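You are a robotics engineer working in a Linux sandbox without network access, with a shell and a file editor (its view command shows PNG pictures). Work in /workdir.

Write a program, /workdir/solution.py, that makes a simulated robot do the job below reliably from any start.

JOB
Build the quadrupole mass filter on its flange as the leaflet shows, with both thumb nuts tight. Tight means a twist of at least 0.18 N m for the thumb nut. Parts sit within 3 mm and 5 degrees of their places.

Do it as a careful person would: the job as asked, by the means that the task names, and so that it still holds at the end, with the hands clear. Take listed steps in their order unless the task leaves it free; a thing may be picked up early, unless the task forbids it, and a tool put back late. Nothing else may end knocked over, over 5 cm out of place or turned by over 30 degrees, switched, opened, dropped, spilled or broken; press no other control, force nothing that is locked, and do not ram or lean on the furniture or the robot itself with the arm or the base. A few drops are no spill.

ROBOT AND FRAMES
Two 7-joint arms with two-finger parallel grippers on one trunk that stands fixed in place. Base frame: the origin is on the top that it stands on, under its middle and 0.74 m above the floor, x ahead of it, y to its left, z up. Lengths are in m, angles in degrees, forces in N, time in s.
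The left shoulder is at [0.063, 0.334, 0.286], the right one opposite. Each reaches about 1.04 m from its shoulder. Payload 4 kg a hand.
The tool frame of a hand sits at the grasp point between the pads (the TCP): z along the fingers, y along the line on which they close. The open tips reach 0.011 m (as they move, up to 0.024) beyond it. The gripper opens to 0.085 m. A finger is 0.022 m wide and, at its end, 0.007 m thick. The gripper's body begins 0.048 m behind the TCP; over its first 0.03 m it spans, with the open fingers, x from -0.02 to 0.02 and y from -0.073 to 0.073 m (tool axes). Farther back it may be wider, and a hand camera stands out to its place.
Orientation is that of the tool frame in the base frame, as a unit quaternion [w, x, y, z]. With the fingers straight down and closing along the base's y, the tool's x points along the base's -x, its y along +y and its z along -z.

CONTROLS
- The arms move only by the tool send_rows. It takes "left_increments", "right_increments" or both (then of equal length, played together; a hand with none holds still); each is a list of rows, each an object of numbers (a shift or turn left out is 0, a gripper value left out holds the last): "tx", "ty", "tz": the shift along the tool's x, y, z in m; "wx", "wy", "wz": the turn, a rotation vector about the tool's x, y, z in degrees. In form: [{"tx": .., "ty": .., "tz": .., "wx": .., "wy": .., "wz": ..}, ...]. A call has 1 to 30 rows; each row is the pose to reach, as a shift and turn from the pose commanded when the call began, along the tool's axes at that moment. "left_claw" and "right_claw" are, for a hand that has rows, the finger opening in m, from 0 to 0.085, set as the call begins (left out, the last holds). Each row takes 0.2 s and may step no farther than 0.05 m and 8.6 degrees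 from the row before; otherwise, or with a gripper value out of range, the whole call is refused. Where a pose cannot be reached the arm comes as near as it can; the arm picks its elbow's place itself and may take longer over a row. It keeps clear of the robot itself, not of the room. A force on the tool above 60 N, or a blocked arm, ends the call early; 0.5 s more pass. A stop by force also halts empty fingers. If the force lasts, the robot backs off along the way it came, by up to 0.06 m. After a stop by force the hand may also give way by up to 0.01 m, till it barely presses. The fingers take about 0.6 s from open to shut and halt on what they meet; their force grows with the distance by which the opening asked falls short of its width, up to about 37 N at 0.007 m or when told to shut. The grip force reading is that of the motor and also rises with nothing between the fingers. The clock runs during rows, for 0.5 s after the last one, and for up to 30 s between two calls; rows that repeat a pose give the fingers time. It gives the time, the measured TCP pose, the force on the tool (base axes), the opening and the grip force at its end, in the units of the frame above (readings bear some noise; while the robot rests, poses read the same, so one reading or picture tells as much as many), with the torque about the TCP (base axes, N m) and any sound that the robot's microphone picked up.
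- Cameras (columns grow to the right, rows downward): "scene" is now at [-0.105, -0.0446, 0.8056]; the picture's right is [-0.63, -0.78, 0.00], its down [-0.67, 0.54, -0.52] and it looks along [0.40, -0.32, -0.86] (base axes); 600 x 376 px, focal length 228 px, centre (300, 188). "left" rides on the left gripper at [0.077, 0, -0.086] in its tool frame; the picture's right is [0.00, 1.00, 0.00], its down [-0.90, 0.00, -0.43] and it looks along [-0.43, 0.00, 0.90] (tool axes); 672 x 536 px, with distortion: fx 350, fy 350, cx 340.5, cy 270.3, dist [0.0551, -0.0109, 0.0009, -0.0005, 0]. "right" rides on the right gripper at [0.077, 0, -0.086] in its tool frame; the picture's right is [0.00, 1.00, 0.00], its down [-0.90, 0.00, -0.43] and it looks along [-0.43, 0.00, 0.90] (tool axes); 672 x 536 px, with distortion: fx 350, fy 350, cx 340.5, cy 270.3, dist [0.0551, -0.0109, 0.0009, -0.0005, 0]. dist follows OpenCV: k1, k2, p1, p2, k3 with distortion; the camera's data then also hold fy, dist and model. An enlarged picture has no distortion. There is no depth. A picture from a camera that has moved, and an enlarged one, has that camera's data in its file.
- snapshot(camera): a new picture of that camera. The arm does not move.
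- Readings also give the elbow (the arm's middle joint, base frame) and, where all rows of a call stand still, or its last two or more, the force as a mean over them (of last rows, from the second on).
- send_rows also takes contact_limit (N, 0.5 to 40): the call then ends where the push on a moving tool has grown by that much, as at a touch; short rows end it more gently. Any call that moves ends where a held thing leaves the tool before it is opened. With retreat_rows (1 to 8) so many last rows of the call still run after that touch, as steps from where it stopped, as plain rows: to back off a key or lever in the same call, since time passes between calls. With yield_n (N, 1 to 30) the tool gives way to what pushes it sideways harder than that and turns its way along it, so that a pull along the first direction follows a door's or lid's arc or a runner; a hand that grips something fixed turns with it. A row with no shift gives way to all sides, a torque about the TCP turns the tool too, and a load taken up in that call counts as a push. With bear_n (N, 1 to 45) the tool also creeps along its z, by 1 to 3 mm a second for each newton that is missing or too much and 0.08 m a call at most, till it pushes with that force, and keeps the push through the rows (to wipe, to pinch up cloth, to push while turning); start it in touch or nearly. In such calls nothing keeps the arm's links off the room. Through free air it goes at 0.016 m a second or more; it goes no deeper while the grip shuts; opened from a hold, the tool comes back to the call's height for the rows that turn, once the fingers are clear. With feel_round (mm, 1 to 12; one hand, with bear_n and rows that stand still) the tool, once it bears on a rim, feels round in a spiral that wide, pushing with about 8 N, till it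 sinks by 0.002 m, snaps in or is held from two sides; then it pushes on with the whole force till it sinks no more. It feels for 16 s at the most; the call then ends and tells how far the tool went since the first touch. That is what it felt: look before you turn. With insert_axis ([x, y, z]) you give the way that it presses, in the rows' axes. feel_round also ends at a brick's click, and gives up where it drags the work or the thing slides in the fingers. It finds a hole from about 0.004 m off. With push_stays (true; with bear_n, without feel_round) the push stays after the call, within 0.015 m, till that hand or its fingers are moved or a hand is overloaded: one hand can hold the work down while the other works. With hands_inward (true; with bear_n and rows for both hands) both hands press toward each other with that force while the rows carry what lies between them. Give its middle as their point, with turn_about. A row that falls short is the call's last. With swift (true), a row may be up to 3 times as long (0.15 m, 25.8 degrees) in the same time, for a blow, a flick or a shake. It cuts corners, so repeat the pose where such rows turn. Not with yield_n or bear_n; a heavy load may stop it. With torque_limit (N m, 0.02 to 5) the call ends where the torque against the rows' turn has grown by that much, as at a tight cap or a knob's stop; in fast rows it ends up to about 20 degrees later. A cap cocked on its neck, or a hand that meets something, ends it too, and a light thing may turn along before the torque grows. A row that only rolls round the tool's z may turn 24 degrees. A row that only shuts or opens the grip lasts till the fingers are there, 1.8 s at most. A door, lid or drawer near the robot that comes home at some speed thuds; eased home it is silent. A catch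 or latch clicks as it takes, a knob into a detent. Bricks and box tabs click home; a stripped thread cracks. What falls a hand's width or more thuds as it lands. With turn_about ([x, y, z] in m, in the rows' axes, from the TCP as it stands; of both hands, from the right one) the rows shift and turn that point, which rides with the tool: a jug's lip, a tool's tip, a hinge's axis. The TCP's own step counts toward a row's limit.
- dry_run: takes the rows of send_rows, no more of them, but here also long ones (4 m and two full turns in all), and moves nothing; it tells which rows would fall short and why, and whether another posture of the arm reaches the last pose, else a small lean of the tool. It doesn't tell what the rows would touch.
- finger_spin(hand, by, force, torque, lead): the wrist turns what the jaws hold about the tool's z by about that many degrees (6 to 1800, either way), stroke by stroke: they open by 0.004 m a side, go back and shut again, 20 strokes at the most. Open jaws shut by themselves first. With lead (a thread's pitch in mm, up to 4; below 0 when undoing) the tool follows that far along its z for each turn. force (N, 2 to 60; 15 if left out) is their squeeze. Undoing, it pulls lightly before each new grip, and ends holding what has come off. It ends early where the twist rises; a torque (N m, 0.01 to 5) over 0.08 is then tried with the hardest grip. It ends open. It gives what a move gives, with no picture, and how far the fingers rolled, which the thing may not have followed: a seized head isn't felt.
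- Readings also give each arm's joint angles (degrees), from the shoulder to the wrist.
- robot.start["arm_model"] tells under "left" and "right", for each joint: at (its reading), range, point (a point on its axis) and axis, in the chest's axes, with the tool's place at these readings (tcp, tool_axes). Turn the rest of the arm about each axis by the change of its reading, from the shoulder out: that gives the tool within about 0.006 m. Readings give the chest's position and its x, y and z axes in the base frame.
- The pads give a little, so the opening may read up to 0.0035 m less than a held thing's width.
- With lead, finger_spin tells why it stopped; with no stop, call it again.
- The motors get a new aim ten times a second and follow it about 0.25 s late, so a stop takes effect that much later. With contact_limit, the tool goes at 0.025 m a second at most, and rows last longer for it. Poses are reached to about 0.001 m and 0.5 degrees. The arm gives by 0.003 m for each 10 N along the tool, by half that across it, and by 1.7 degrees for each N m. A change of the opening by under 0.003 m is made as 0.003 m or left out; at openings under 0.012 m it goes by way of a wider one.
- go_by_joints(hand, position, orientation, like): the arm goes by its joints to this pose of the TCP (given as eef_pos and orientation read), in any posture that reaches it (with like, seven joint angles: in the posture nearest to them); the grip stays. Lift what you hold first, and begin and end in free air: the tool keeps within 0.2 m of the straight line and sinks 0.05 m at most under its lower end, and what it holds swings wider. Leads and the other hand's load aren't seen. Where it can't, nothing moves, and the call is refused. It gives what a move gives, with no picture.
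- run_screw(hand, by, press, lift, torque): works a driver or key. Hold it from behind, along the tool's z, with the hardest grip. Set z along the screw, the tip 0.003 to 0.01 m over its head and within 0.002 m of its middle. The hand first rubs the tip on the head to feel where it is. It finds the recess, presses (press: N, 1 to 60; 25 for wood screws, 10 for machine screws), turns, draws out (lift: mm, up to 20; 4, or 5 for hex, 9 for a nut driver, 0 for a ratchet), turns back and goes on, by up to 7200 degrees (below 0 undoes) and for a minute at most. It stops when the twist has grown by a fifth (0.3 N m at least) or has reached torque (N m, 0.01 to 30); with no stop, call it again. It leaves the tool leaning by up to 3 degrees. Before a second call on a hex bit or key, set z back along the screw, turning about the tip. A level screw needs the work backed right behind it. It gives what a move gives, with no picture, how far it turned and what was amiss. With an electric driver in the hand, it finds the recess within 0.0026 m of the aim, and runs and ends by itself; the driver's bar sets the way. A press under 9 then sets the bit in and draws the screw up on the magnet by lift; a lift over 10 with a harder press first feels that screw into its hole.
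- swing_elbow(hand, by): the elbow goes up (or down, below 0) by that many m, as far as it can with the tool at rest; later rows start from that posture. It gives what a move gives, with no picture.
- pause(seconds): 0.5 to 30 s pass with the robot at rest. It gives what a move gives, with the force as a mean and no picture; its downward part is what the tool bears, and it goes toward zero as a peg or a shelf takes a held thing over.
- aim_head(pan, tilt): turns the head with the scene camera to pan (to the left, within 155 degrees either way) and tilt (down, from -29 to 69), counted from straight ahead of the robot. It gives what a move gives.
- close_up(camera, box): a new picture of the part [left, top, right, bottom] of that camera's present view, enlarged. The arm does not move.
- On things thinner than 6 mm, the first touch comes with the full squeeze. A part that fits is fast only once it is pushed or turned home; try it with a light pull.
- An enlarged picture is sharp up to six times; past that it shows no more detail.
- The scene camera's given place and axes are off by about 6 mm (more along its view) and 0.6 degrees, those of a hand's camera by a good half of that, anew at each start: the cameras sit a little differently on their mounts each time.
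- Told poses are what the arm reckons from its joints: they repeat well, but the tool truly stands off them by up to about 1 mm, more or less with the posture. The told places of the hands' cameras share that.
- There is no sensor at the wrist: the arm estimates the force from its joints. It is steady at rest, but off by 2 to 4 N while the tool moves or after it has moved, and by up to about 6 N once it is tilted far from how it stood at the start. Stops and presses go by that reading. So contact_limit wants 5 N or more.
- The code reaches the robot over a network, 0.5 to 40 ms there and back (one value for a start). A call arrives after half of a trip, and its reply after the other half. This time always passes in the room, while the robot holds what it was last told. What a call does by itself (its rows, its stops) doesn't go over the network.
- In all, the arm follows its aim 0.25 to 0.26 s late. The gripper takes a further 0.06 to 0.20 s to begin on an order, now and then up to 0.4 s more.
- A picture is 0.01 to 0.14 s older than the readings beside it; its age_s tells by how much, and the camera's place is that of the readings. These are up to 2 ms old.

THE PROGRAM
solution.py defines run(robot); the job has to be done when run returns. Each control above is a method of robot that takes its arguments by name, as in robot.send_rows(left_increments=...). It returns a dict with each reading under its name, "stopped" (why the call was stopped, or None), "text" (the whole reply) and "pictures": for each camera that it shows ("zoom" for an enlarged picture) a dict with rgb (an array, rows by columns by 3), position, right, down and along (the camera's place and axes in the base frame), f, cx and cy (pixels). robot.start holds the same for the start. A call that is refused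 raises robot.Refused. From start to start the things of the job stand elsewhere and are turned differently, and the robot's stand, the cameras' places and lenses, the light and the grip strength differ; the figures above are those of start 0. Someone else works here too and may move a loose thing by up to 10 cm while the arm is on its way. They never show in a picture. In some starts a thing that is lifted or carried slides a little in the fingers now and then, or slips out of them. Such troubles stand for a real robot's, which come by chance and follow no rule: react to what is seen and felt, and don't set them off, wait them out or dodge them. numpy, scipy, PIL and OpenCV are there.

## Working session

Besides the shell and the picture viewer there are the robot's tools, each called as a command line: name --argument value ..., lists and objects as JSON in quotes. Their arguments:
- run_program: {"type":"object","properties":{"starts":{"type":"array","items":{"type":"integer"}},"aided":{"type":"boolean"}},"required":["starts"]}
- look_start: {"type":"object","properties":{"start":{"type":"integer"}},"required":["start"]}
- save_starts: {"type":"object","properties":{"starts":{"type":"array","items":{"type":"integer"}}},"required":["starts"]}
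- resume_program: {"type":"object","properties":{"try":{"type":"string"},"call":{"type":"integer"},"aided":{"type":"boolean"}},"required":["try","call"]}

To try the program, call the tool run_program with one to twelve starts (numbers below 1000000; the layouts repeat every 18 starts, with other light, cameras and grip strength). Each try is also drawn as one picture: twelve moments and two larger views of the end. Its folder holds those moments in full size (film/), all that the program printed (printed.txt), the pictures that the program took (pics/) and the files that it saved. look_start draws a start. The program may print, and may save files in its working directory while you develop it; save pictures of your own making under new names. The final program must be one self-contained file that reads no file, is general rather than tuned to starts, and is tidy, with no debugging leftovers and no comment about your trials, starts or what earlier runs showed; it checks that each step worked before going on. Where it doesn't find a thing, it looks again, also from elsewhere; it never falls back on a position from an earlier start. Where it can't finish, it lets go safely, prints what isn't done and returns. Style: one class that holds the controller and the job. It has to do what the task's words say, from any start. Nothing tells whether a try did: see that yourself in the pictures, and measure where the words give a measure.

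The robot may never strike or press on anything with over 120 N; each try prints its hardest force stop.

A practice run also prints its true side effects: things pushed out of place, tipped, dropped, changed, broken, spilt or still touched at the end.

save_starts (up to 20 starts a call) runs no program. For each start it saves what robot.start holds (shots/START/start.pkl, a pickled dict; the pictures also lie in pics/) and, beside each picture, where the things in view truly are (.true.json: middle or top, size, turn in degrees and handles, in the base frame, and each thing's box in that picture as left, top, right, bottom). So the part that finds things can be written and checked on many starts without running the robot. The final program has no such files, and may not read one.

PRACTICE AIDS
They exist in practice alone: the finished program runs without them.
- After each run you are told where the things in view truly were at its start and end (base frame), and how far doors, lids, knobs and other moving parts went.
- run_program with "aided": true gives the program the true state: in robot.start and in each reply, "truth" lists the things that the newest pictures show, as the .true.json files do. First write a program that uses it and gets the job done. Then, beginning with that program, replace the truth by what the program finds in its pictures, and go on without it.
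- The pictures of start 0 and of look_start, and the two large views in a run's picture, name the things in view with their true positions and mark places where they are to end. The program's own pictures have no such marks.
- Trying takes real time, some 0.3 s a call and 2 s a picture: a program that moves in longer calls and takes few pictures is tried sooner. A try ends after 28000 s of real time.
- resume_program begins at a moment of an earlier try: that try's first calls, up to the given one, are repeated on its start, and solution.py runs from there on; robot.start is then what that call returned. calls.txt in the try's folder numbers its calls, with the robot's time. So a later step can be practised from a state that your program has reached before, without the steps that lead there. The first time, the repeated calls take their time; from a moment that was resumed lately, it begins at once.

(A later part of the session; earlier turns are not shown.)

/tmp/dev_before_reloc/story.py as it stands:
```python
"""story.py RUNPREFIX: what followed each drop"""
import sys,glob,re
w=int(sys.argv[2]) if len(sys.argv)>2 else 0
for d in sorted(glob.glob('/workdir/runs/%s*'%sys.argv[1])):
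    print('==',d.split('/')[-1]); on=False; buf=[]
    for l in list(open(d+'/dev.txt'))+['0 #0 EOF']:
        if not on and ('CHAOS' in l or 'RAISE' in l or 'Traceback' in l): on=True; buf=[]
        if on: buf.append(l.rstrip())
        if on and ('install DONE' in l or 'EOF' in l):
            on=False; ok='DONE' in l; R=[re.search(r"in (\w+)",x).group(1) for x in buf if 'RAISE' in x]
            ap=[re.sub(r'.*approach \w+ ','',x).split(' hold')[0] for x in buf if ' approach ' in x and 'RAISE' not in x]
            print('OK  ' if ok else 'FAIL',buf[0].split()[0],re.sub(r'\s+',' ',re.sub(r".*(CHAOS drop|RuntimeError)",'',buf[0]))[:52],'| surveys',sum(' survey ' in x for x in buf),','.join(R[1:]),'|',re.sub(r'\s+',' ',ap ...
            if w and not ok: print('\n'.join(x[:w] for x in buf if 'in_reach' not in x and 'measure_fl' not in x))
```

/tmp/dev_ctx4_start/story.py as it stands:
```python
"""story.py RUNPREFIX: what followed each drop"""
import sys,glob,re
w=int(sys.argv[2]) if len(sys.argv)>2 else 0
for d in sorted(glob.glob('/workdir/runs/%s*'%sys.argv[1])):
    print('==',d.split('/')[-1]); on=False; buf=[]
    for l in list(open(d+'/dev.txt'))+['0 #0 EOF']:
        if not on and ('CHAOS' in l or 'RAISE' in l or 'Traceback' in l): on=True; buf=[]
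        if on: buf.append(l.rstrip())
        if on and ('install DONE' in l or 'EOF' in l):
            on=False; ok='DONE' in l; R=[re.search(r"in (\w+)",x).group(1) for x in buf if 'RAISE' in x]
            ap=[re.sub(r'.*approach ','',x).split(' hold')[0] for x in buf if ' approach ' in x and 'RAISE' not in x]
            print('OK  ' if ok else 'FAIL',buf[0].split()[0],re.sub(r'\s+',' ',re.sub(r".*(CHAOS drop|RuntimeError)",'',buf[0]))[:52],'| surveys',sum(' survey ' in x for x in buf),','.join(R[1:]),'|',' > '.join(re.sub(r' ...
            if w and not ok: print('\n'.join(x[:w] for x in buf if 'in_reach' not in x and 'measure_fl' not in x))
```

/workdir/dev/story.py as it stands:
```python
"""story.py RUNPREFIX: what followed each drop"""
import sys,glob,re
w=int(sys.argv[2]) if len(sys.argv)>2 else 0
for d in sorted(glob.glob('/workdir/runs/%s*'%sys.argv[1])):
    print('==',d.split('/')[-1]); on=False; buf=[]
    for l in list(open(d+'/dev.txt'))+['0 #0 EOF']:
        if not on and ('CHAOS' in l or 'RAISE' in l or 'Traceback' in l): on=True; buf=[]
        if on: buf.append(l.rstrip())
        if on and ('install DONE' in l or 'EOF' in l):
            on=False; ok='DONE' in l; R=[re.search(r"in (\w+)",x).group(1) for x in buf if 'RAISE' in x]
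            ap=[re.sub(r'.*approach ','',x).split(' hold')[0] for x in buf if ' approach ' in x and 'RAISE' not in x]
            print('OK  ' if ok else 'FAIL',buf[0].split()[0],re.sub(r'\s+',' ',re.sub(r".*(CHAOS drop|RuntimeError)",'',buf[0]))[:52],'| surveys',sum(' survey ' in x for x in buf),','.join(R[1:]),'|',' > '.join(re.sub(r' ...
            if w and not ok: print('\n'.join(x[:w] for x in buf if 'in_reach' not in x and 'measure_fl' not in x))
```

```bash
cd /workdir && sed -n 128,195p dev/p3_look.py
```

```text
            fit = self.fit([picture], FLANGE, fit.pose, (1.5, 1.5, 4), (0.7, 0.7, 1.5))
            if fit.support > 0.55:
                sightings.append((picture.pose, inv(picture.pose) @ fit.pose))
        if len(sightings) < 3:
            return False
        mount, flange, misfit = self.solve_mount(sightings, self.flange)
        if misfit < 10:
            self.mounts[hand], self.flange = self.mounts[hand] @ mount, flange
        return misfit < 10

    def has_colour(self, picture, kind, pose):
        model = PARTS[kind]
        pose = flipped(kind, pose) if pose[2, 2] < 0 else pose
        if not model.round:
            points = np.array(list(product((-0.04, -0.022, 0.022, 0.04), (-0.013, 0.013), [model.height])))
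        elif pose[2, 2] > 0.7:
            points = circle({"rod": 3, "nut": 9}.get(kind, 5.3), model.height / MM)[:, :3] * MM
        else:
            points = np.outer(np.linspace(0.1, 0.9, 15), model.height * UP)
        at = self.project(picture, carry(pose, points))[None].astype(np.float32)
        shown = cv2.remap(picture.margin, at, None, cv2.INTER_NEAREST) > 1
        if shown.mean() < 0.3:
            return False
        red, green, blue = np.median(cv2.remap(picture.rgb, at, None, cv2.INTER_LINEAR)[shown], axis=0) + 5.0
        colour = np.log(red / green), np.log(red / blue), max(red, green, blue) / picture.white
        return np.all((model.colour[:, 0] < colour) & (colour < model.colour[:, 1]))

    def drop(self, kind, pose):
        """How far a part is above the nearest of the tops under its middle or, if it leans, under its lower end."""
        model, middle, fixtures = PARTS[kind], middle_of(kind, pose), self.fixtures()
        steep = abs(pose[2, 2])
        foot = middle - pose[:3, 2] * np.sign(pose[2, 2]) * model.height / 2 * (steep > 0.06)
        under = gaps([frame(foot * (1, 1, 0))], solid(0, 200)[None], fixtures)[0] < 0
        tops = list(fixtures[under, 2] + fixtures[under, 14]) or [0.0]
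        lowest = middle[2] - (model.height * steep + model.width * norm(pose[:2, 2]) * (steep < 0.99)) / 2
        return min((lowest - top for top in tops), key=abs)

    def grounded(self, picture, kind, pose, within):
        """A part slid along the line of sight onto the top that is under it, if that is near enough."""
        drop, sight = self.drop(kind, pose), middle_of(kind, pose) - picture.pose[:3, 3]
        return shifted(pose, -sight * drop / sight[2]) if -4 * within < drop < within else pose

    def rests(self, kind, place):
        """How a part may rest near a place: its pose over the origin, and how to search for it so."""
        model = PARTS[kind]
        floors, half = [8 * MM if model.round else 14 * MM], model.width / 2
        if kind in self.astray and norm((place - self.flange[:3, 3])[:2]) < 0.15:
            floors += [s.seat[2] + PARTS[s.kind].height for s in self.seated if not PARTS[s.kind].round][-1:]
        for floor in floors:
            pixel, yaws = (0.7 * MM, [0]) if model.round else (1.5 * MM, range(0, 180, 5))
            yield frame(floor * UP), dict(level=floor + model.height, pixel=pixel, yaws=yaws)
            if kind in self.astray and model.round:
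                yaws = range(0, 180, 4) if model.either_way else range(0, 360, 8)
                yield (frame((model.height / 2, 0, floor + half), turn("y", -90)),
                       dict(level=floor + 1.5 * half, band=0.6 * half, pixel=half / 9, yaws=yaws))

    def suited(self, picture, kind, pose):
        """The picture as it best shows a part in about that pose, with the model that goes with it.

        For a part that may lie anywhere, the edges of all that is fixed are struck out.
        """
        picture = SimpleNamespace(**vars(picture), model=EDGES[kind])
        if kind in self.astray:
            things = [(FLANGE, self.flange)] + [(EDGES[name], place) for name, place in self.boards.items()]
            things += [(EDGES[s.kind], self.flange @ frame(s.seat)) for s in self.seated]
            clear = (picture.margin > 0).astype(np.uint8)
            for edges, place in things:
                edges = self.uncovered(edges, place, picture, self.seated_solids(self.flange))
```

```bash
cd /workdir && python3 dev/story.py 026 | cut -c1-260; grep -v 'in_reach\|measure_fl' runs/026_start6/dev.txt | grep -n 'farther\|RAISE\|MISS\|SOUND' | cut -c1-220 | head -30
```

```text
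== 026_start1
OK   141.9  white collar [ 285.8 -215.8 181.1] y51.1 t7.0 | surveys 1  | left white collar [ 285.9 -214.9 22.3] y53.5 t9.7 lean 0
OK   387.2  rod [ 761. -136.1 147. ] y-165.1 t0.5 | surveys 1  | right rod [ 761.8 -135.9 7.7] y-0.0 t0.4 lean 12
OK   458.3 ('the rod hangs where it cannot be taken') | surveys 0 free,free,free,free,free,free,free,free | NO WAY (36.0s) > NO WAY (37.9s) > NO WAY (37.1s)
OK   751.7  spacer [ 651.3 -232.3 112.8] y-164.9 t0.3 | surveys 1  | right spacer [ 630.2 -234. 0. ] y-0.0 t1.2 lean 0
FAIL 851.4  exit lens [ 250.7 -117.5 79. ] y168.7 t0.9 | surveys 18 play,drag,drag,drag,install | NO WAY (1.6s) > NO WAY (1.8s) > right exit lens [290.4 -84.1 3.7] y122.6 t4.9 lean 0
== 026_start11
OK   251.4  pink collar [ 344. -120.1 103.6] y174.3 t0.3 | surveys 1  | right pink collar [ 360.2 -107.8 0.4] y168.2 t0.1 lean 0
OK   307.8  rod [ 471.2 -183.3 129.1] y-164.9 t0.3 | surveys 0  | 
OK   448.1  spacer [ 686.7 -187.4 180.5] y-152.3 t0.1 | surveys 1  | right spacer [ 674. -184.4 8.9] y-0.0 t0.1 lean 0
OK   509.1  spacer [ 514. -191.3 174.2] y-175.2 t0.1 | surveys 0  | 
OK   578.1 ('the fingers did not shut on the nut') | surveys 5 play | right nut [ 739.9 -214.7 8.3] y-0.0 t1.8 lean 0 > DETOUR right nut [ 739.3 -215.4 29.8] y-0.0 t178.6 lean 132 > right nut [ 561.7 -298.4 12.5] y120.2 t88.4 lean 48
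== 026_start12
FAIL 95.8 ('the entrance lens slipped out of the fingers') | surveys 19 take,take,take,take,install | DETOUR left entrance lens [ 75.2 -188.5 15.5] y174.0 t8.8 lean 0 > left entrance lens [ 74.9 -192.8 15.4] y171.0 t8.7 lean 0 > left entrance lens [ 75.1 -193.
== 026_start14
OK   92.8  entrance lens [ 290. -130. 176.1] y179.8 t0.1 | surveys 1  | left entrance lens [ 322.7 -157.6 13.3] y18.0 t18.4 lean 24
OK   187.0  white collar [314.9 -98.6 159.5] y156.8 t0.3 | surveys 1  | left white collar [325.8 -90.4 -0. ] y174.0 t0.1 lean 0
OK   255.4  sleeve [ 538.1 -182.9 180.5] y122.4 t0.3 | surveys 2  | left sleeve [ 499.1 -187.2 0. ] y0.0 t0.5 lean 0
OK   417.7  pink collar [ 186.6 -123. 69.4] y-98.8 t16.2 | surveys 1  | right pink collar [ 191.5 -123.2 13.2] y76.7 t15.9 lean 0
OK   506.9  rod [ 467.2 -178.2 180.8] y-150.1 t0.1 | surveys 3 carry_to_flange | right rod [ 446.5 -193.2 7. ] y-94.5 t90.6 lean 72 > right rod [ 462.8 -311.1 0. ] y-0.0 t4.7 lean 0
OK   675.3  rod [ 389.6 -199.5 180.8] y-160.9 t1.9 | surveys 2  | right rod [ 347.9 -294.6 6. ] y63.5 t89.7 lean -36
OK   762.0  spacer [ 620.6 -165.6 112.1] y-90.2 t0.2 | surveys 1  | right spacer [ 650.4 -160.2 7.1] y-0.0 t0.3 lean 0
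OK   820.1  spacer [ 572.3 -159.4 180.6] y-97.4 t0.3 | surveys 1  | right spacer [ 594.4 -174.1 6.7] y0.0 t0.1 lean 0
OK   921.6  nut [ 385.2 -191. 180.6] y-179.5 t0.4 | surveys 2  | right nut [ 621.5 -223.3 8.3] y0.0 t0.4 lean 0
FAIL 1219.5 ('there is no way to take the nut') | surveys 21 drag,drag,park,park,drag,fit | NO WAY (7.3s) > NO WAY (8.4s) > NO WAY (7.4s)
== 026_start16
OK   93.2 ('the entrance lens slipped out of the fingers') | surveys 1  | left entrance lens [ 42.6 -209.4 15.7] y4.0 t0.2 lean 0
OK   318.5 ('the pink collar slipped out of the fingers') | surveys 1  | left pink collar [ 159.6 -123.5 16.1] y4.0 t0.1 lean 0
OK   413.4 ('the rod slipped out of the fingers') | surveys 1  | right rod [ 584.3 -137.4 7.3] y-0.0 t0.4 lean 0
OK   532.5  spacer [ 559.9 -206.9 179.9] y-156.7 t0.3 | surveys 1  | right spacer [ 501.8 -200.7 0. ] y0.0 t0.2 lean 0
OK   709.7  nut [ 443.7 -219.7 167.8] y-150.1 t0.3 | surveys 8  | right nut [ 446.4 -361.7 12.5] y118.5 t88.6 lean 48
== 026_start2
OK   179.8  sleeve [ 346.8 -188.6 180. ] y-150.0 t0.3 | surveys 0  | 
OK   415.3  rod [ 373. -197.2 154.6] y180.0 t0.1 | surveys 10 travel,carry_to_flange,carry_to_flange | left rod [ 322.5 -229.5 6. ] y9.4 t84.7 lean -72 > right rod [ 427.6 -285. 6.5] y-30.0 t90.3 lean 72 > right rod [ 463. -308.6 0. ] y0.0 t4.1 lean 0
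OK   738.5  spacer [ 499.7 -195.4 180.5] y-179.9 t0.0 | surveys 1  | right spacer [ 460.1 -192.6 0. ] y-0.0 t1.2 lean -12
OK   814.1  exit lens [311.4 -95. 142.1] y125.7 t0.1 | surveys 3  | NO WAY (1.2s) > right exit lens [286.4 -80.9 -0. ] y127.3 t0.1 lean 0
OK   904.1 ('the nut slipped out of the fingers') | surveys 2  | right nut [ 600.2 -257.5 7.9] y0.0 t0.5 lean 0
OK   980.6 ('the nut slipped out of the fingers') | surveys 3  | DETOUR right nut [ 674.5 -257.4 28.8] y-0.0 t178.6 lean 132 > left nut [ 474.2 -312. 12.5] y-179.8 t90.2 lean 48
== 026_start5
OK   139.4  white collar [ 274.9 -157.5 122.6] y130.7 t13.4 | surveys 1  | right white collar [ 262.5 -143. 4.4] y131.6 t11.5 lean 0
OK   215.0  sleeve [ 504.1 -194.6 180.7] y-129.9 t0.3 | surveys 1  | right sleeve [ 459.5 -193.4 7.2] y-95.0 t90.2 lean 60
OK   565.5  spacer [ 628.1 -190.6 144.5] y-179.7 t0.2 | surveys 1  | right spacer [ 627.7 -191.5 7.9] y-0.0 t0.1 lean 0
FAIL 668.2  exit lens [ 407.6 -109.3 181. ] y-179.8 t0.3 | surveys 16 drag,drag,drag,drag,drag,drag,install | NO WAY (2.7s) > NO WAY (3.3s) > NO WAY (3.0s)
== 026_start6
OK   87.8  entrance lens [ 156.7 -244.7 181.7] y-176.2 t1.1 | surveys 1  | left entrance lens [ 156.5 -244.2 15.8] y5.6 t0.5 lean 0
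OK   258.1  sleeve [ 684. -244.1 121.3] y-150.0 t0.2 | surveys 1  | right sleeve [ 653.2 -260.1 0. ] y0.0 t0.1 lean 0
OK   512.5  512.5 #331 RAISE in play Refused('row 1 steps farth | surveys 0 play | right rod [ 578.5 -274.7 43.4] y19.1 t1.3 lean 0
OK   724.0  spacer [ 674.8 -327.3 180.4] y-176.2 t0.2 | surveys 2  | right spacer [ 607.9 -391.6 7. ] y-138.6 t89.4 lean 48
OK   808.4  exit lens [ 528.2 -260.3 179.5] y-162.6 t0.2 | surveys 5 take | right exit lens [ 533.2 -182.3 0.2] y6.7 t0.2 lean 0 > right exit lens [ 533.2 -182.3 0.3] y6.7 t0.1 lean 0
FAIL 946.4  nut [ 792. -209. 145.7] y150.0 t1.6 | surveys 87 locate,drag,take,install | DETOUR right nut [ 764.7 -243.7 23.4] y0.0 t178.8 lean -156 > DETOUR right nut [ 623.7 -391.6 12.5] y-179.9 t88.6 lean 72 > DETOUR right nut [ 699.4 -390.3 19.5] y-175.4 t1
== 026_start8
OK   140.1  white collar [ 340.6 -109.2 180.5] y179.8 t0.2 | surveys 1  | left white collar [363.3 -86.7 0.1] y175.2 t0.1 lean 0
OK   454.4  rod [ 408.5 -200.1 180.1] y-142.3 t2.4 | surveys 4 carry_to_flange | right rod [ 381. -278.8 6.7] y-10.3 t90.4 lean 72 > right rod [ 286. -310.2 0. ] y-0.0 t3.7 lean 0
OK   599.2  spacer [ 646.6 -233.9 146.5] y-164.9 t0.2 | surveys 1  | right spacer [ 647.6 -233.3 8. ] y-0.0 t0.1 lean 0
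OK   655.9  spacer [ 614.9 -187.9 180.6] y165.2 t0.4 | surveys 1  | right spacer [ 614.4 -188.4 7.9] y-0.0 t0.2 lean 0
FAIL 721.8  exit lens [339.5 -69.2 181. ] y0.3 t0.0 | surveys 19 install | NO WAY (2.7s) > NO WAY (2.2s) > NO WAY (2.0s)
== 026_start9
OK   235.7  white collar [ 352.8 -136.3 173.5] y179.8 t0.4 | surveys 1  | left white collar [ 368.2 -163.8 22.1] y3.8 t14.9 lean 0
OK   367.2 ('the sleeve slipped out of the fingers') | surveys 1  | right sleeve [ 718.7 -180.9 8. ] y-0.0 t0.1 lean 0
FAIL 570.5  rod [ 480.8 -190.4 165.8] y-111.8 t0.8 | surveys 30 play,approach,take,drag,approach,drag,install | right rod [ 463.6 -197.1 6.9] y-31.6 t90.5 lean 72 > left rod [ 96.2 -152.3 19.3] y111.0 t90.2 lean 72 > NO WAY (9.0s)
10:  87.8 #62 SOUND ['heard: thud']
12:  91.4 #64 RAISE in play RuntimeError('the entrance lens slipped out of the fingers')
20: 127.8 #90 play MISS left stopped in row 8 (left hand): the force on the too off [-0.2  0.   5.1] F [-1.1, 0.8, 0.4] J [52.2, 57.6, 3.6, 41.0, -2.8, 80.9, -49.6] (0.0s)
21: 133.0 #92 play MISS left stopped in row 5 (left hand): the force on the too off [-0.4  0.2  4.7] F [1.1, 1.8, 0.8] J [52.5, 57.5, 3.8, 41.5, -2.5, 80.5, -49.8] (0.0s)
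23: 136.3 #95 play MISS left stopped in row 7 (left hand): the force on the too off [-0.1  0.2  4.7] F [-0.2, 0.4, -1.1] J [52.5, 57.4, 3.8, 41.5, -2.5, 80.4, -49.8] (0.0s)
34: 178.9 #126 play MISS left stopped in row 7 (left hand): the force on the too off [ 0.2 -0.3  5.1] F [-0.1, -0.2, -2.0] J [52.8, 57.5, 5.6, 39.8, -4.6, 82.6, -48.9] (0.0s)
53: 258.1 #184 SOUND ['heard: thud']
55: 261.5 #186 RAISE in play RuntimeError('the sleeve slipped out of the fingers')
96: 505.1 #324 play MISS left  off [-4.   0.2 -3.5] F [5.8, -1.3, -1.9] J [47.4, 74.9, -29.8, 3.4, 23.9, 107.3, 129.2] (0.0s)
97: 506.4 #325 play MISS left  off [-4.9  1.2  5.5] F [6.2, -3.4, -0.3] J [47.0, 75.3, -29.6, 2.6, 22.4, 108.1, 129.5] (0.0s)
98: 507.1 #326 play MISS left  off [-6.   1.5  3. ] F [6.4, -4.1, 0.9] J [46.9, 75.3, -29.8, 2.6, 22.2, 108.2, 129.8] (0.0s)
99: 508.2 #327 play MISS left  off [-6.9  2.4  5.4] F [6.4, -6.3, 4.2] J [46.7, 75.8, -28.1, 1.3, 19.6, 109.2, 130.3] (0.0s)
101: 511.1 #330 play MISS left  off [-10.4   5.2   9.4] F [6.8, -7.4, 3.4] J [45.9, 75.1, -28.7, 3.4, 19.0, 108.4, 129.7] (0.0s)
102: 512.5 #331 play MISS left  off [-12.1   6.6  18.4] F [8.2, -7.4, 4.6] J [45.6, 75.8, -28.7, 1.9, 17.7, 109.6, 130.0] (0.0s)
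103: 512.5 #331 RAISE in play Refused('row 1 steps farther than a row can; nothing moved')
104: 513.2 #332 play MISS left  off [ -2.3   2.6 -37. ] F [5.6, -5.3, -3.4] J [45.2, 74.6, -28.7, 4.6, 17.6, 108.7, 129.4] (0.0s)
107: 521.2 #337 RAISE in play RuntimeError('the rod slipped out of the fingers')
108: 522.4 #338 play MISS left  off [-2.7 -3.4  3.1] F [0.4, 0.4, -1.8] J [13.1, 67.4, -44.8, 60.0, -27.4, 33.9, 85.5] (0.0s)
113: 560.6 #367 play MISS right stopped in row 6 (right hand): the force on the to off [3.7 1.7 5.4] F [1.8, 2.2, -1.9] J [8.7, 21.7, 10.2, 117.4, -40.0, 18.1, 55.5] (0.0s)
114: 565.7 #369 play MISS right stopped in row 5 (right hand): the force on the to off [3.8 1.5 5.4] F [2.6, 2.5, -2.9] J [9.4, 21.9, 11.1, 116.9, -38.9, 19.0, 54.1] (0.0s)
116: 570.5 #373 play MISS right stopped in row 6 (right hand): the force on the to off [2.8 1.1 7. ] F [0.3, 2.7, -1.5] J [3.2, 22.4, 5.5, 117.0, -43.5, 18.5, 60.6] (0.0s)
117: 575.4 #375 play MISS right stopped in row 5 (right hand): the force on the to off [2.8 1.  6.6] F [2.7, 4.1, -1.8] J [3.5, 22.4, 5.7, 116.8, -42.7, 18.6, 60.1] (0.0s)
119: 578.4 #378 play MISS right stopped in row 6 (right hand): the force on the to off [2.  0.  7.6] F [1.5, 3.5, -1.0] J [5.0, 22.1, 6.5, 117.4, -42.3, 17.4, 57.9] (0.0s)
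120: 583.4 #380 play MISS right stopped in row 5 (right hand): the force on the to off [ 2.  -0.1  6.1] F [3.1, 2.7, -3.2] J [3.2, 22.2, 4.6, 117.9, -43.6, 16.4, 59.3] (0.0s)
158: 724.0 #485 SOUND ['heard: thud']
160: 727.2 #487 RAISE in play RuntimeError('the spacer slipped out of the fingers')
179: 812.1 #558 RAISE in play RuntimeError('the exit lens slipped out of the fingers')
185: 842.6 #585 play MISS right stopped in row 5 (right hand): the force on the to off [0.1 0.2 9.2] F [-0.1, 0.6, 1.2] J [28.1, 45.6, 17.1, 96.2, -18.4, 41.1, 4.7] (0.0s)
186: 842.6 #585 RAISE in take RuntimeError('the fingers met something on their way to the exit lens')
197: 893.2 #628 play MISS right stopped in row 6 (right hand): the force on the to off [0.6 0.  5.6] F [-0.9, -0.8, 0.9] J [13.4, 33.8, 11.7, 88.9, -8.0, 57.6, 19.6] (0.0s)
```

```bash
cd /workdir && sed -n 80,112p <(grep -v 'measure_fl' runs/026_start6/dev.txt | grep -v in_reach) | cut -c1-250; grep -v xxx runs/026_start6/dev.txt | awk '$1+0>=480 && $1+0<=506' | cut -c1-250; awk '$1+0>=316 && $1+0<=326' runs/026_start6/calls.txt | cut -c1-300; cat dev/tail.py
```

```text
 363.9 #265 check_grip pic61 sup 0.80 0.78 in flange [ -7.7   7.9 113.2] y-165.0 t0.1 ERR [-0.3  0.2  0.5] tt0 (0.2s)
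 363.9 #265 enter spin -165 release 34.0 (0.5s)
 369.3 #267 let_go at 33.6 F [-0.4, 0.2, -1.1]
 374.6 #273 inspect rod [-7.9  8.1 31. ] y0.0 t0.0 pic63 sup 0.71 ERR [0.5 0.6 0.5] tt0 (0.3s)
 374.6 #273 install DONE rod (3.6s)
 377.5 #276 survey pic64 at [ 763.6 -204.8    0.5] boards ['p', 'l']: rod [ 785 -120   58] t0 s0.62; rod [ 713 -170   58] t1 s0.70; rod [ 749 -145   58] t0 s0.59 TRUE [ 472 -182   81] t0 [ 713 -172   58] t0 [ 749 -147   58] t0 [ 785 -121   58] t0 (1.
 381.5 #279 approach right rod [ 713.7 -171.3    8.5] y-0.0 t0.2 lean 0 hold [ 0.  0. 91.] open 24 pic65 sup 0.87 ERR [0.5 0.6 0.5] tt0 (0.7s)
 385.6 #282 take w 12.0 (0.0s)
 392.5 #291 check_grip pic67 sup 0.83 0.49 in flange [  7.2  -7.4 129.6] y-165.2 t0.4 ERR [-0.2 -0.   0. ] tt0 (0.2s)
 396.2 #294 check_grip pic68 sup 0.80 0.56 in flange [  8.2  -8.1 113. ] y-165.2 t0.2 ERR [-0.3 -0.4  0.4] tt0 (0.2s)
 396.2 #294 enter spin -165 release 48.0 (0.5s)
 400.5 #295 let_go at 47.8 F [-1.2, 0.7, -0.3]
 405.2 #301 inspect rod [ 8.3 -8.3 33.3] y-0.0 t0.0 pic70 sup 0.25 0.18 0.14 0.26 0.18 0.25 ERR [ 0.4 -0.8  2.9] tt0 (1.7s)
 490.7 #316 approach left rod [ 493.2 -197.5   27.6] y0.0 t0.9 lean -24 hold [ 7.  0. 97.] open 24 pic73 sup 0.71 ERR [ 4.4 -0.2 -3.4] tt0 (74.7s)
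 494.8 #319 take w 11.5 (0.0s)
 498.8 #323 check_grip pic75 sup 0.20 0.20 0.26 0.25 0.24 0.21 in flange [77.5 -9.1 62.3] y0.2 t41.6 ERR [35.5  0.3  7.3] tt5 (1.7s)
 505.1 #324 play MISS left  off [-4.   0.2 -3.5] F [5.8, -1.3, -1.9] J [47.4, 74.9, -29.8, 3.4, 23.9, 107.3, 129.2] (0.0s)
 506.4 #325 play MISS left  off [-4.9  1.2  5.5] F [6.2, -3.4, -0.3] J [47.0, 75.3, -29.6, 2.6, 22.4, 108.1, 129.5] (0.0s)
 507.1 #326 play MISS left  off [-6.   1.5  3. ] F [6.4, -4.1, 0.9] J [46.9, 75.3, -29.8, 2.6, 22.2, 108.2, 129.8] (0.0s)
 508.2 #327 play MISS left  off [-6.9  2.4  5.4] F [6.4, -6.3, 4.2] J [46.7, 75.8, -28.1, 1.3, 19.6, 109.2, 130.3] (0.0s)
 508.2 #329 check_grip pic77 sup 0.26 0.27 0.24 0.21 0.23 0.24 in flange [80.2 -8.9 78.1] y0.3 t46.5 ERR [39.2  0.5 13.2] tt9 (1.8s)
 511.1 #330 play MISS left  off [-10.4   5.2   9.4] F [6.8, -7.4, 3.4] J [45.9, 75.1, -28.7, 3.4, 19.0, 108.4, 129.7] (0.0s)
 512.5 #331 play MISS left  off [-12.1   6.6  18.4] F [8.2, -7.4, 4.6] J [45.6, 75.8, -28.7, 1.9, 17.7, 109.6, 130.0] (0.0s)
 512.5 #331 RAISE in play Refused('row 1 steps farther than a row can; nothing moved')
 513.2 #332 play MISS left  off [ -2.3   2.6 -37. ] F [5.6, -5.3, -3.4] J [45.2, 74.6, -28.7, 4.6, 17.6, 108.7, 129.4] (0.0s)
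 513.2 #334 check_grip pic79 sup 0.44 0.39 0.46 0.46 0.46 0.45 in flange [77.4 -2.9 84.2] y1.5 t49.7 ERR [39.4  2.4 15.1] tt11 (1.8s)
 519.7 #336 let_go at 53.8 F [0.0, 4.8, -3.5]
 521.2 #337 RAISE in play RuntimeError('the rod slipped out of the fingers')
 522.4 #338 play MISS left  off [-2.7 -3.4  3.1] F [0.4, 0.4, -1.8] J [13.1, 67.4, -44.8, 60.0, -27.4, 33.9, 85.5] (0.0s)
 533.1 #350 inspect rod [ 8.1 -9.  37.7] y-0.0 t0.0 pic85 sup 0.05 0.08 0.04 0.05 0.03 0.02 ERR [-0.6 -1.7 -4.9] tt4 (4.5s)
 545.4 #358 approach right rod [ 578.5 -274.7   43.4] y19.1 t1.3 lean 0 hold [ 0.  0. 91.] open 24 pic87 sup 0.76 ERR [-2.7 -0.8  0.4] tt4 (1.9s)
 549.3 #361 take w 11.5 (0.0s)
 552.9 #365 check_grip pic89 sup 0.24 0.22 0.23 0.25 0.19 0.24 in flange [-22.7  -5.7  52.4] y-180.0 t26.9 ERR [-9.  -2.2 -0.6] tt2 (1.8s)
 490.7 #316 approach left rod [ 493.2 -197.5   27.6] y0.0 t0.9 lean -24 hold [ 7.  0. 97.] open 24 pic73 sup 0.71 ERR [ 4.4 -0.2 -3.4] tt0 (74.7s)
 494.8 #319 take w 11.5 (0.0s)
 498.8 #323 check_grip pic75 sup 0.20 0.20 0.26 0.25 0.24 0.21 in flange [77.5 -9.1 62.3] y0.2 t41.6 ERR [35.5  0.3  7.3] tt5 (1.7s)
 505.1 #324 play MISS left  off [-4.   0.2 -3.5] F [5.8, -1.3, -1.9] J [47.4, 74.9, -29.8, 3.4, 23.9, 107.3, 129.2] (0.0s)
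316 490.8 s close_up
317 492.0 s send_rows
318 493.9 s send_rows
319 494.8 s send_rows
320 496.9 s send_rows
321 498.8 s send_rows
322 498.8 s close_up
323 499.1 s close_up
324 505.1 s send_rows
325 506.4 s send_rows
326 507.1 s send_rows


# ---- DEV HOOKS ----
import time as _t, pickle as _p, traceback as _tb
np.set_printoptions(precision=1, suppress=True, linewidth=200)
_TQ = []; _LOG = open("dev.txt", "w"); _N = [0]; _PICS = []
_NAME = {'entrance lens':'entrance lens','white pole collar':'white collar','pink pole collar':'pink collar','exit lens':'exit lens','pole rod':'rod','long sleeve':'sleeve','short spacer':'spacer','thumb nut':'nut'}
def _d(T): return 'None' if T is None else '%s y%.1f t%.1f' % (T[:3, 3] * 1e3, azimuth(T[:3, 0]), angle(T[:3, 2], UP))
def _say(s, *a): print('%6.1f #%d' % (s.now['time'], _N[0]), *a, file=_LOG, flush=True)
def _err(s, kind, T):
    c = carry(T, UP * PARTS[kind].height / 2 + UP * .002 * (kind == 'exit lens')); tr = [t for t in getattr(s, 'truth', []) if _NAME.get(t['name']) == kind]
    if not tr: return ''
    t = min(tr, key=lambda t: norm(c - t['centre'])); return 'ERR %s tt%s' % ((c - t['centre']) * 1e3, t.get('tilt'))
def _hook(name, after):
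    f = getattr(Builder, name)
    def g(s, *a, **k):
        t = _t.process_time()
        try: r = f(s, *a, **k)
        except Exception as e:
            if not getattr(e, 'told', 0): _say(s, 'RAISE in', name, repr(e)); e.told = 1
            raise
        m = after(s, r, *a, **k)
        if m: _say(s, name, m, '(%.1fs)' % (_t.process_time() - t))
        return r
    setattr(Builder, name, g)
def _look(s, r, hand, *a, **k):
    r.number = len(_PICS); _PICS.append(dict(jpg=cv2.imencode('.jpg', np.ascontiguousarray(r.rgb[..., ::-1]), [1, 93])[1], pose=r.pose, f=r.f, centre=r.centre, margin=cv2.imencode('.png', (r.margin > 0).astype('u1'))[1], tool=s.tool(hand), hand=hand, fits=[], time=s.now['time'], call=_N[0], truth=getattr(s, 'truth', None),
        state=dict(leaflet=s.leaflet, flange=s.flange, boards=dict(s.boards), seated=len(s.seated), astray=dict(s.astray), held=s.held and SimpleNamespace(**vars(s.held)), loose=[SimpleNamespace(kind=o.kind, pose=o.pose, merit=o.merit, support=o.support, looks=[]) for o in s.loose], mounts=dict(s.mounts), lenses={h: dict(pose=l.pose, f=l.f, centre=l.centre) for h, l in s.lenses.items()})))
    s.last = []
def _fit(s, r, pictures, edges, *a, **k):
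  for picture in pictures:
    if hasattr(picture, 'number'): _PICS[picture.number]['fits'].append((s.project(picture, s.visible_edges(edges, r.pose, picture.pose[:3, 3])[0]).astype('f2'), r.support, r.pose)); s.last.append(r.support)
def _sup(s): return 'pic%d sup %s' % (len(_PICS) - 1, ' '.join('%.2f' % v for v in getattr(s, 'last', [])[-6:]))
_hook('look', _look); _hook('fit', _fit)
_hook('play', lambda s, r, h, poses, *a, **k: None if r else 'MISS %s %s off %s F %s J %s' % (h, (s.now['stopped'] or '')[:50], (s.tool(h)[:3, 3] - poses[-1][:3, 3]) * 1e3, s.now[h + '_ft_force'], s.now[h + '_joint angles']))
_hook('in_reach', lambda s, r, h, stops: None if r else 'NO %s %s' % (h, _d(stops[-1])))
_hook('solve_mount', lambda s, r, *a: None) if 0 else None
_hook('calibrate', lambda s, r, h: '%s %s mount %s %s flange %s' % (h, r, s.mounts[h][:3, 3] * 1e3, np.degrees(rotation_vector(s.mounts[h][:3, :3])), _d(s.flange)))
_hook('find_leaflet', lambda s, r: str([(l[:3] * 1e3, azimuth(l[3:6])) for l in s.leaflet]))
_hook('prepare', lambda s, r: str({k: [(v * 1e3).astype(int).tolist() for v in l] for k, l in s.leads.items()}))
_hook('survey', lambda s, r, place, *a: 'pic%d at %s boards %s: ' % (len(_PICS) - 1, place * 1e3, [k[0] for k in s.boards]) + '; '.join('%s %s t%.0f s%.2f' % (o.kind[:4], (middle_of(o.kind, o.pose) * 1e3).astype(int), angle(o.pose[:3, 2], UP), o.support) for o in s.loose if o.kind == STEPS[len(s.seated)].kind) + ' TRUE ' + ' '.join('%s t%s' % ((np.array(t['centre']) * 1e3).astype(int), t['tilt']) for t in getattr(s, 'truth', []) if _NAME.get(t['name']) == STEPS[len(s.seated)].kind))
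_hook('approach', lambda s, g, *a, **k: 'NO WAY' if g is None else ('' if g.direct else 'DETOUR ') + '%s %s %s lean %.0f hold %s open %.0f %s %s' % (g.hand, g.part.kind, _d(g.part.pose), angle(g.hold[:3, 2], -UP) * np.sign(-g.hold[0, 2] + 1e-9), carry(g.hold, UP * fingertip(PARTS[g.part.kind].width)) * 1e3, g.opening * 1e3, _sup(s), _err(s, g.part.kind, g.part.pose)))
_hook('examine', lambda s, r, q: 'pic%d %s -> ' % (len(_PICS) - 1, middle_of(q.kind, q.pose) * 1e3) + ''.join('%s az%.0f t%.1f s%.2f %s' % (middle_of(o.kind, o.pose) * 1e3, azimuth(o.pose[:3, 2]), angle(o.pose[:3, 2], UP), o.support, _err(s, o.kind, o.pose)) for o in s.loose[-1:] if o.looks and o.looks[1].number == len(_PICS) - 1))
_hook('drag', lambda s, r, o: '%s -> %s' % (middle_of(o.kind, o.pose) * 1e3, s.astray[o.kind] * 1e3))
_hook('take', lambda s, r, g: 'w %.1f' % (s.now[g.hand + '_gripper_width'] * 1e3))
_hook('measure_flange', lambda s, r, h: '%s %s %s' % (r, _d(s.flange), _sup(s)))
_hook('check_grip', lambda s, r, h: '%s in flange %s %s' % (_sup(s), _d(inv(s.flange) @ s.tool(h) @ s.held.pose), _err(s, s.held.kind, s.tool(h) @ s.held.pose)))
_hook('enter', lambda s, r, st: 'spin %.0f release %.1f' % (azimuth(r[0][:3, 0]), r[1] * 1e3))
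_lg = Builder.let_go
def _let(s): _say(s, 'let_go at %.1f F %s' % (s.held_height() * 1e3, s.now[s.held.hand + '_ft_force'])); return _lg(s)
Builder.let_go = _let
_hook('inspect', lambda s, r, st: '%s %s %s %s' % (st.kind, _d(None if r is None else inv(s.flange) @ r), _sup(s), '' if r is None else _err(s, st.kind, r)))
for _n in ('install', 'free', 'run_down', 'tighten'): _hook(_n, lambda s, r, st, *a: 'DONE ' + st.kind)
_hook('set_down', lambda s, r: str({k: v * 1e3 for k, v in s.astray.items()}))
for _n in ('recover', 'carry_to_flange', 'locate', 'travel', 'park'): _hook(_n, lambda s, r, *a, **k: None)
def _wr(s, r, st):
    m = '%s %s' % (r, ' '.join(_TQ)); _TQ.clear(); return m
_hook('wring', _wr)
class _Spy:
    def __init__(s, r): s.r = r; s.start = r.start; s.Refused = r.Refused
    def __getattr__(s, n):
        def g(**k):
            r = getattr(s.r, n)(**k); _N[0] += 1
            if 'truth' in r and n == 'close_up': s.b.truth = r['truth']
            if n == 'finger_spin': _say(s.b, 'spin', r['stopped'], r[k['hand'] + '_eef_pos'], r[k['hand'] + '_wrist_torque'])
            if r.get('sound') or 'thud' in r.get('text', '') or 'crack' in r.get('text', ''): _say(s.b, 'SOUND', [l for l in r['text'].split('\n') if 'thud' in l or 'sound' in l or 'crack' in l])
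            if len(s.b.seated) == 14 and n in ('send_rows', 'pause'): _TQ.extend('%.2f/%.1f' % (r[h + '_wrist_torque'][2], r[h + '_gripper_width'] * 1e3) for h in SHOULDER if r[h + '_gripper_width'] < .027)
            return r
        return g
def run(robot):
    spy = _Spy(robot); b = spy.b = Builder(spy)
    try: b.build()
    except Exception: _tb.print_exc(file=_LOG); print(_tb.format_exc()[-600:])
    finally: _p.dump(_PICS, open('pics.pkl', 'wb')); _say(b, 'END cpu %.0f' % _t.process_time()); _LOG.close()
```

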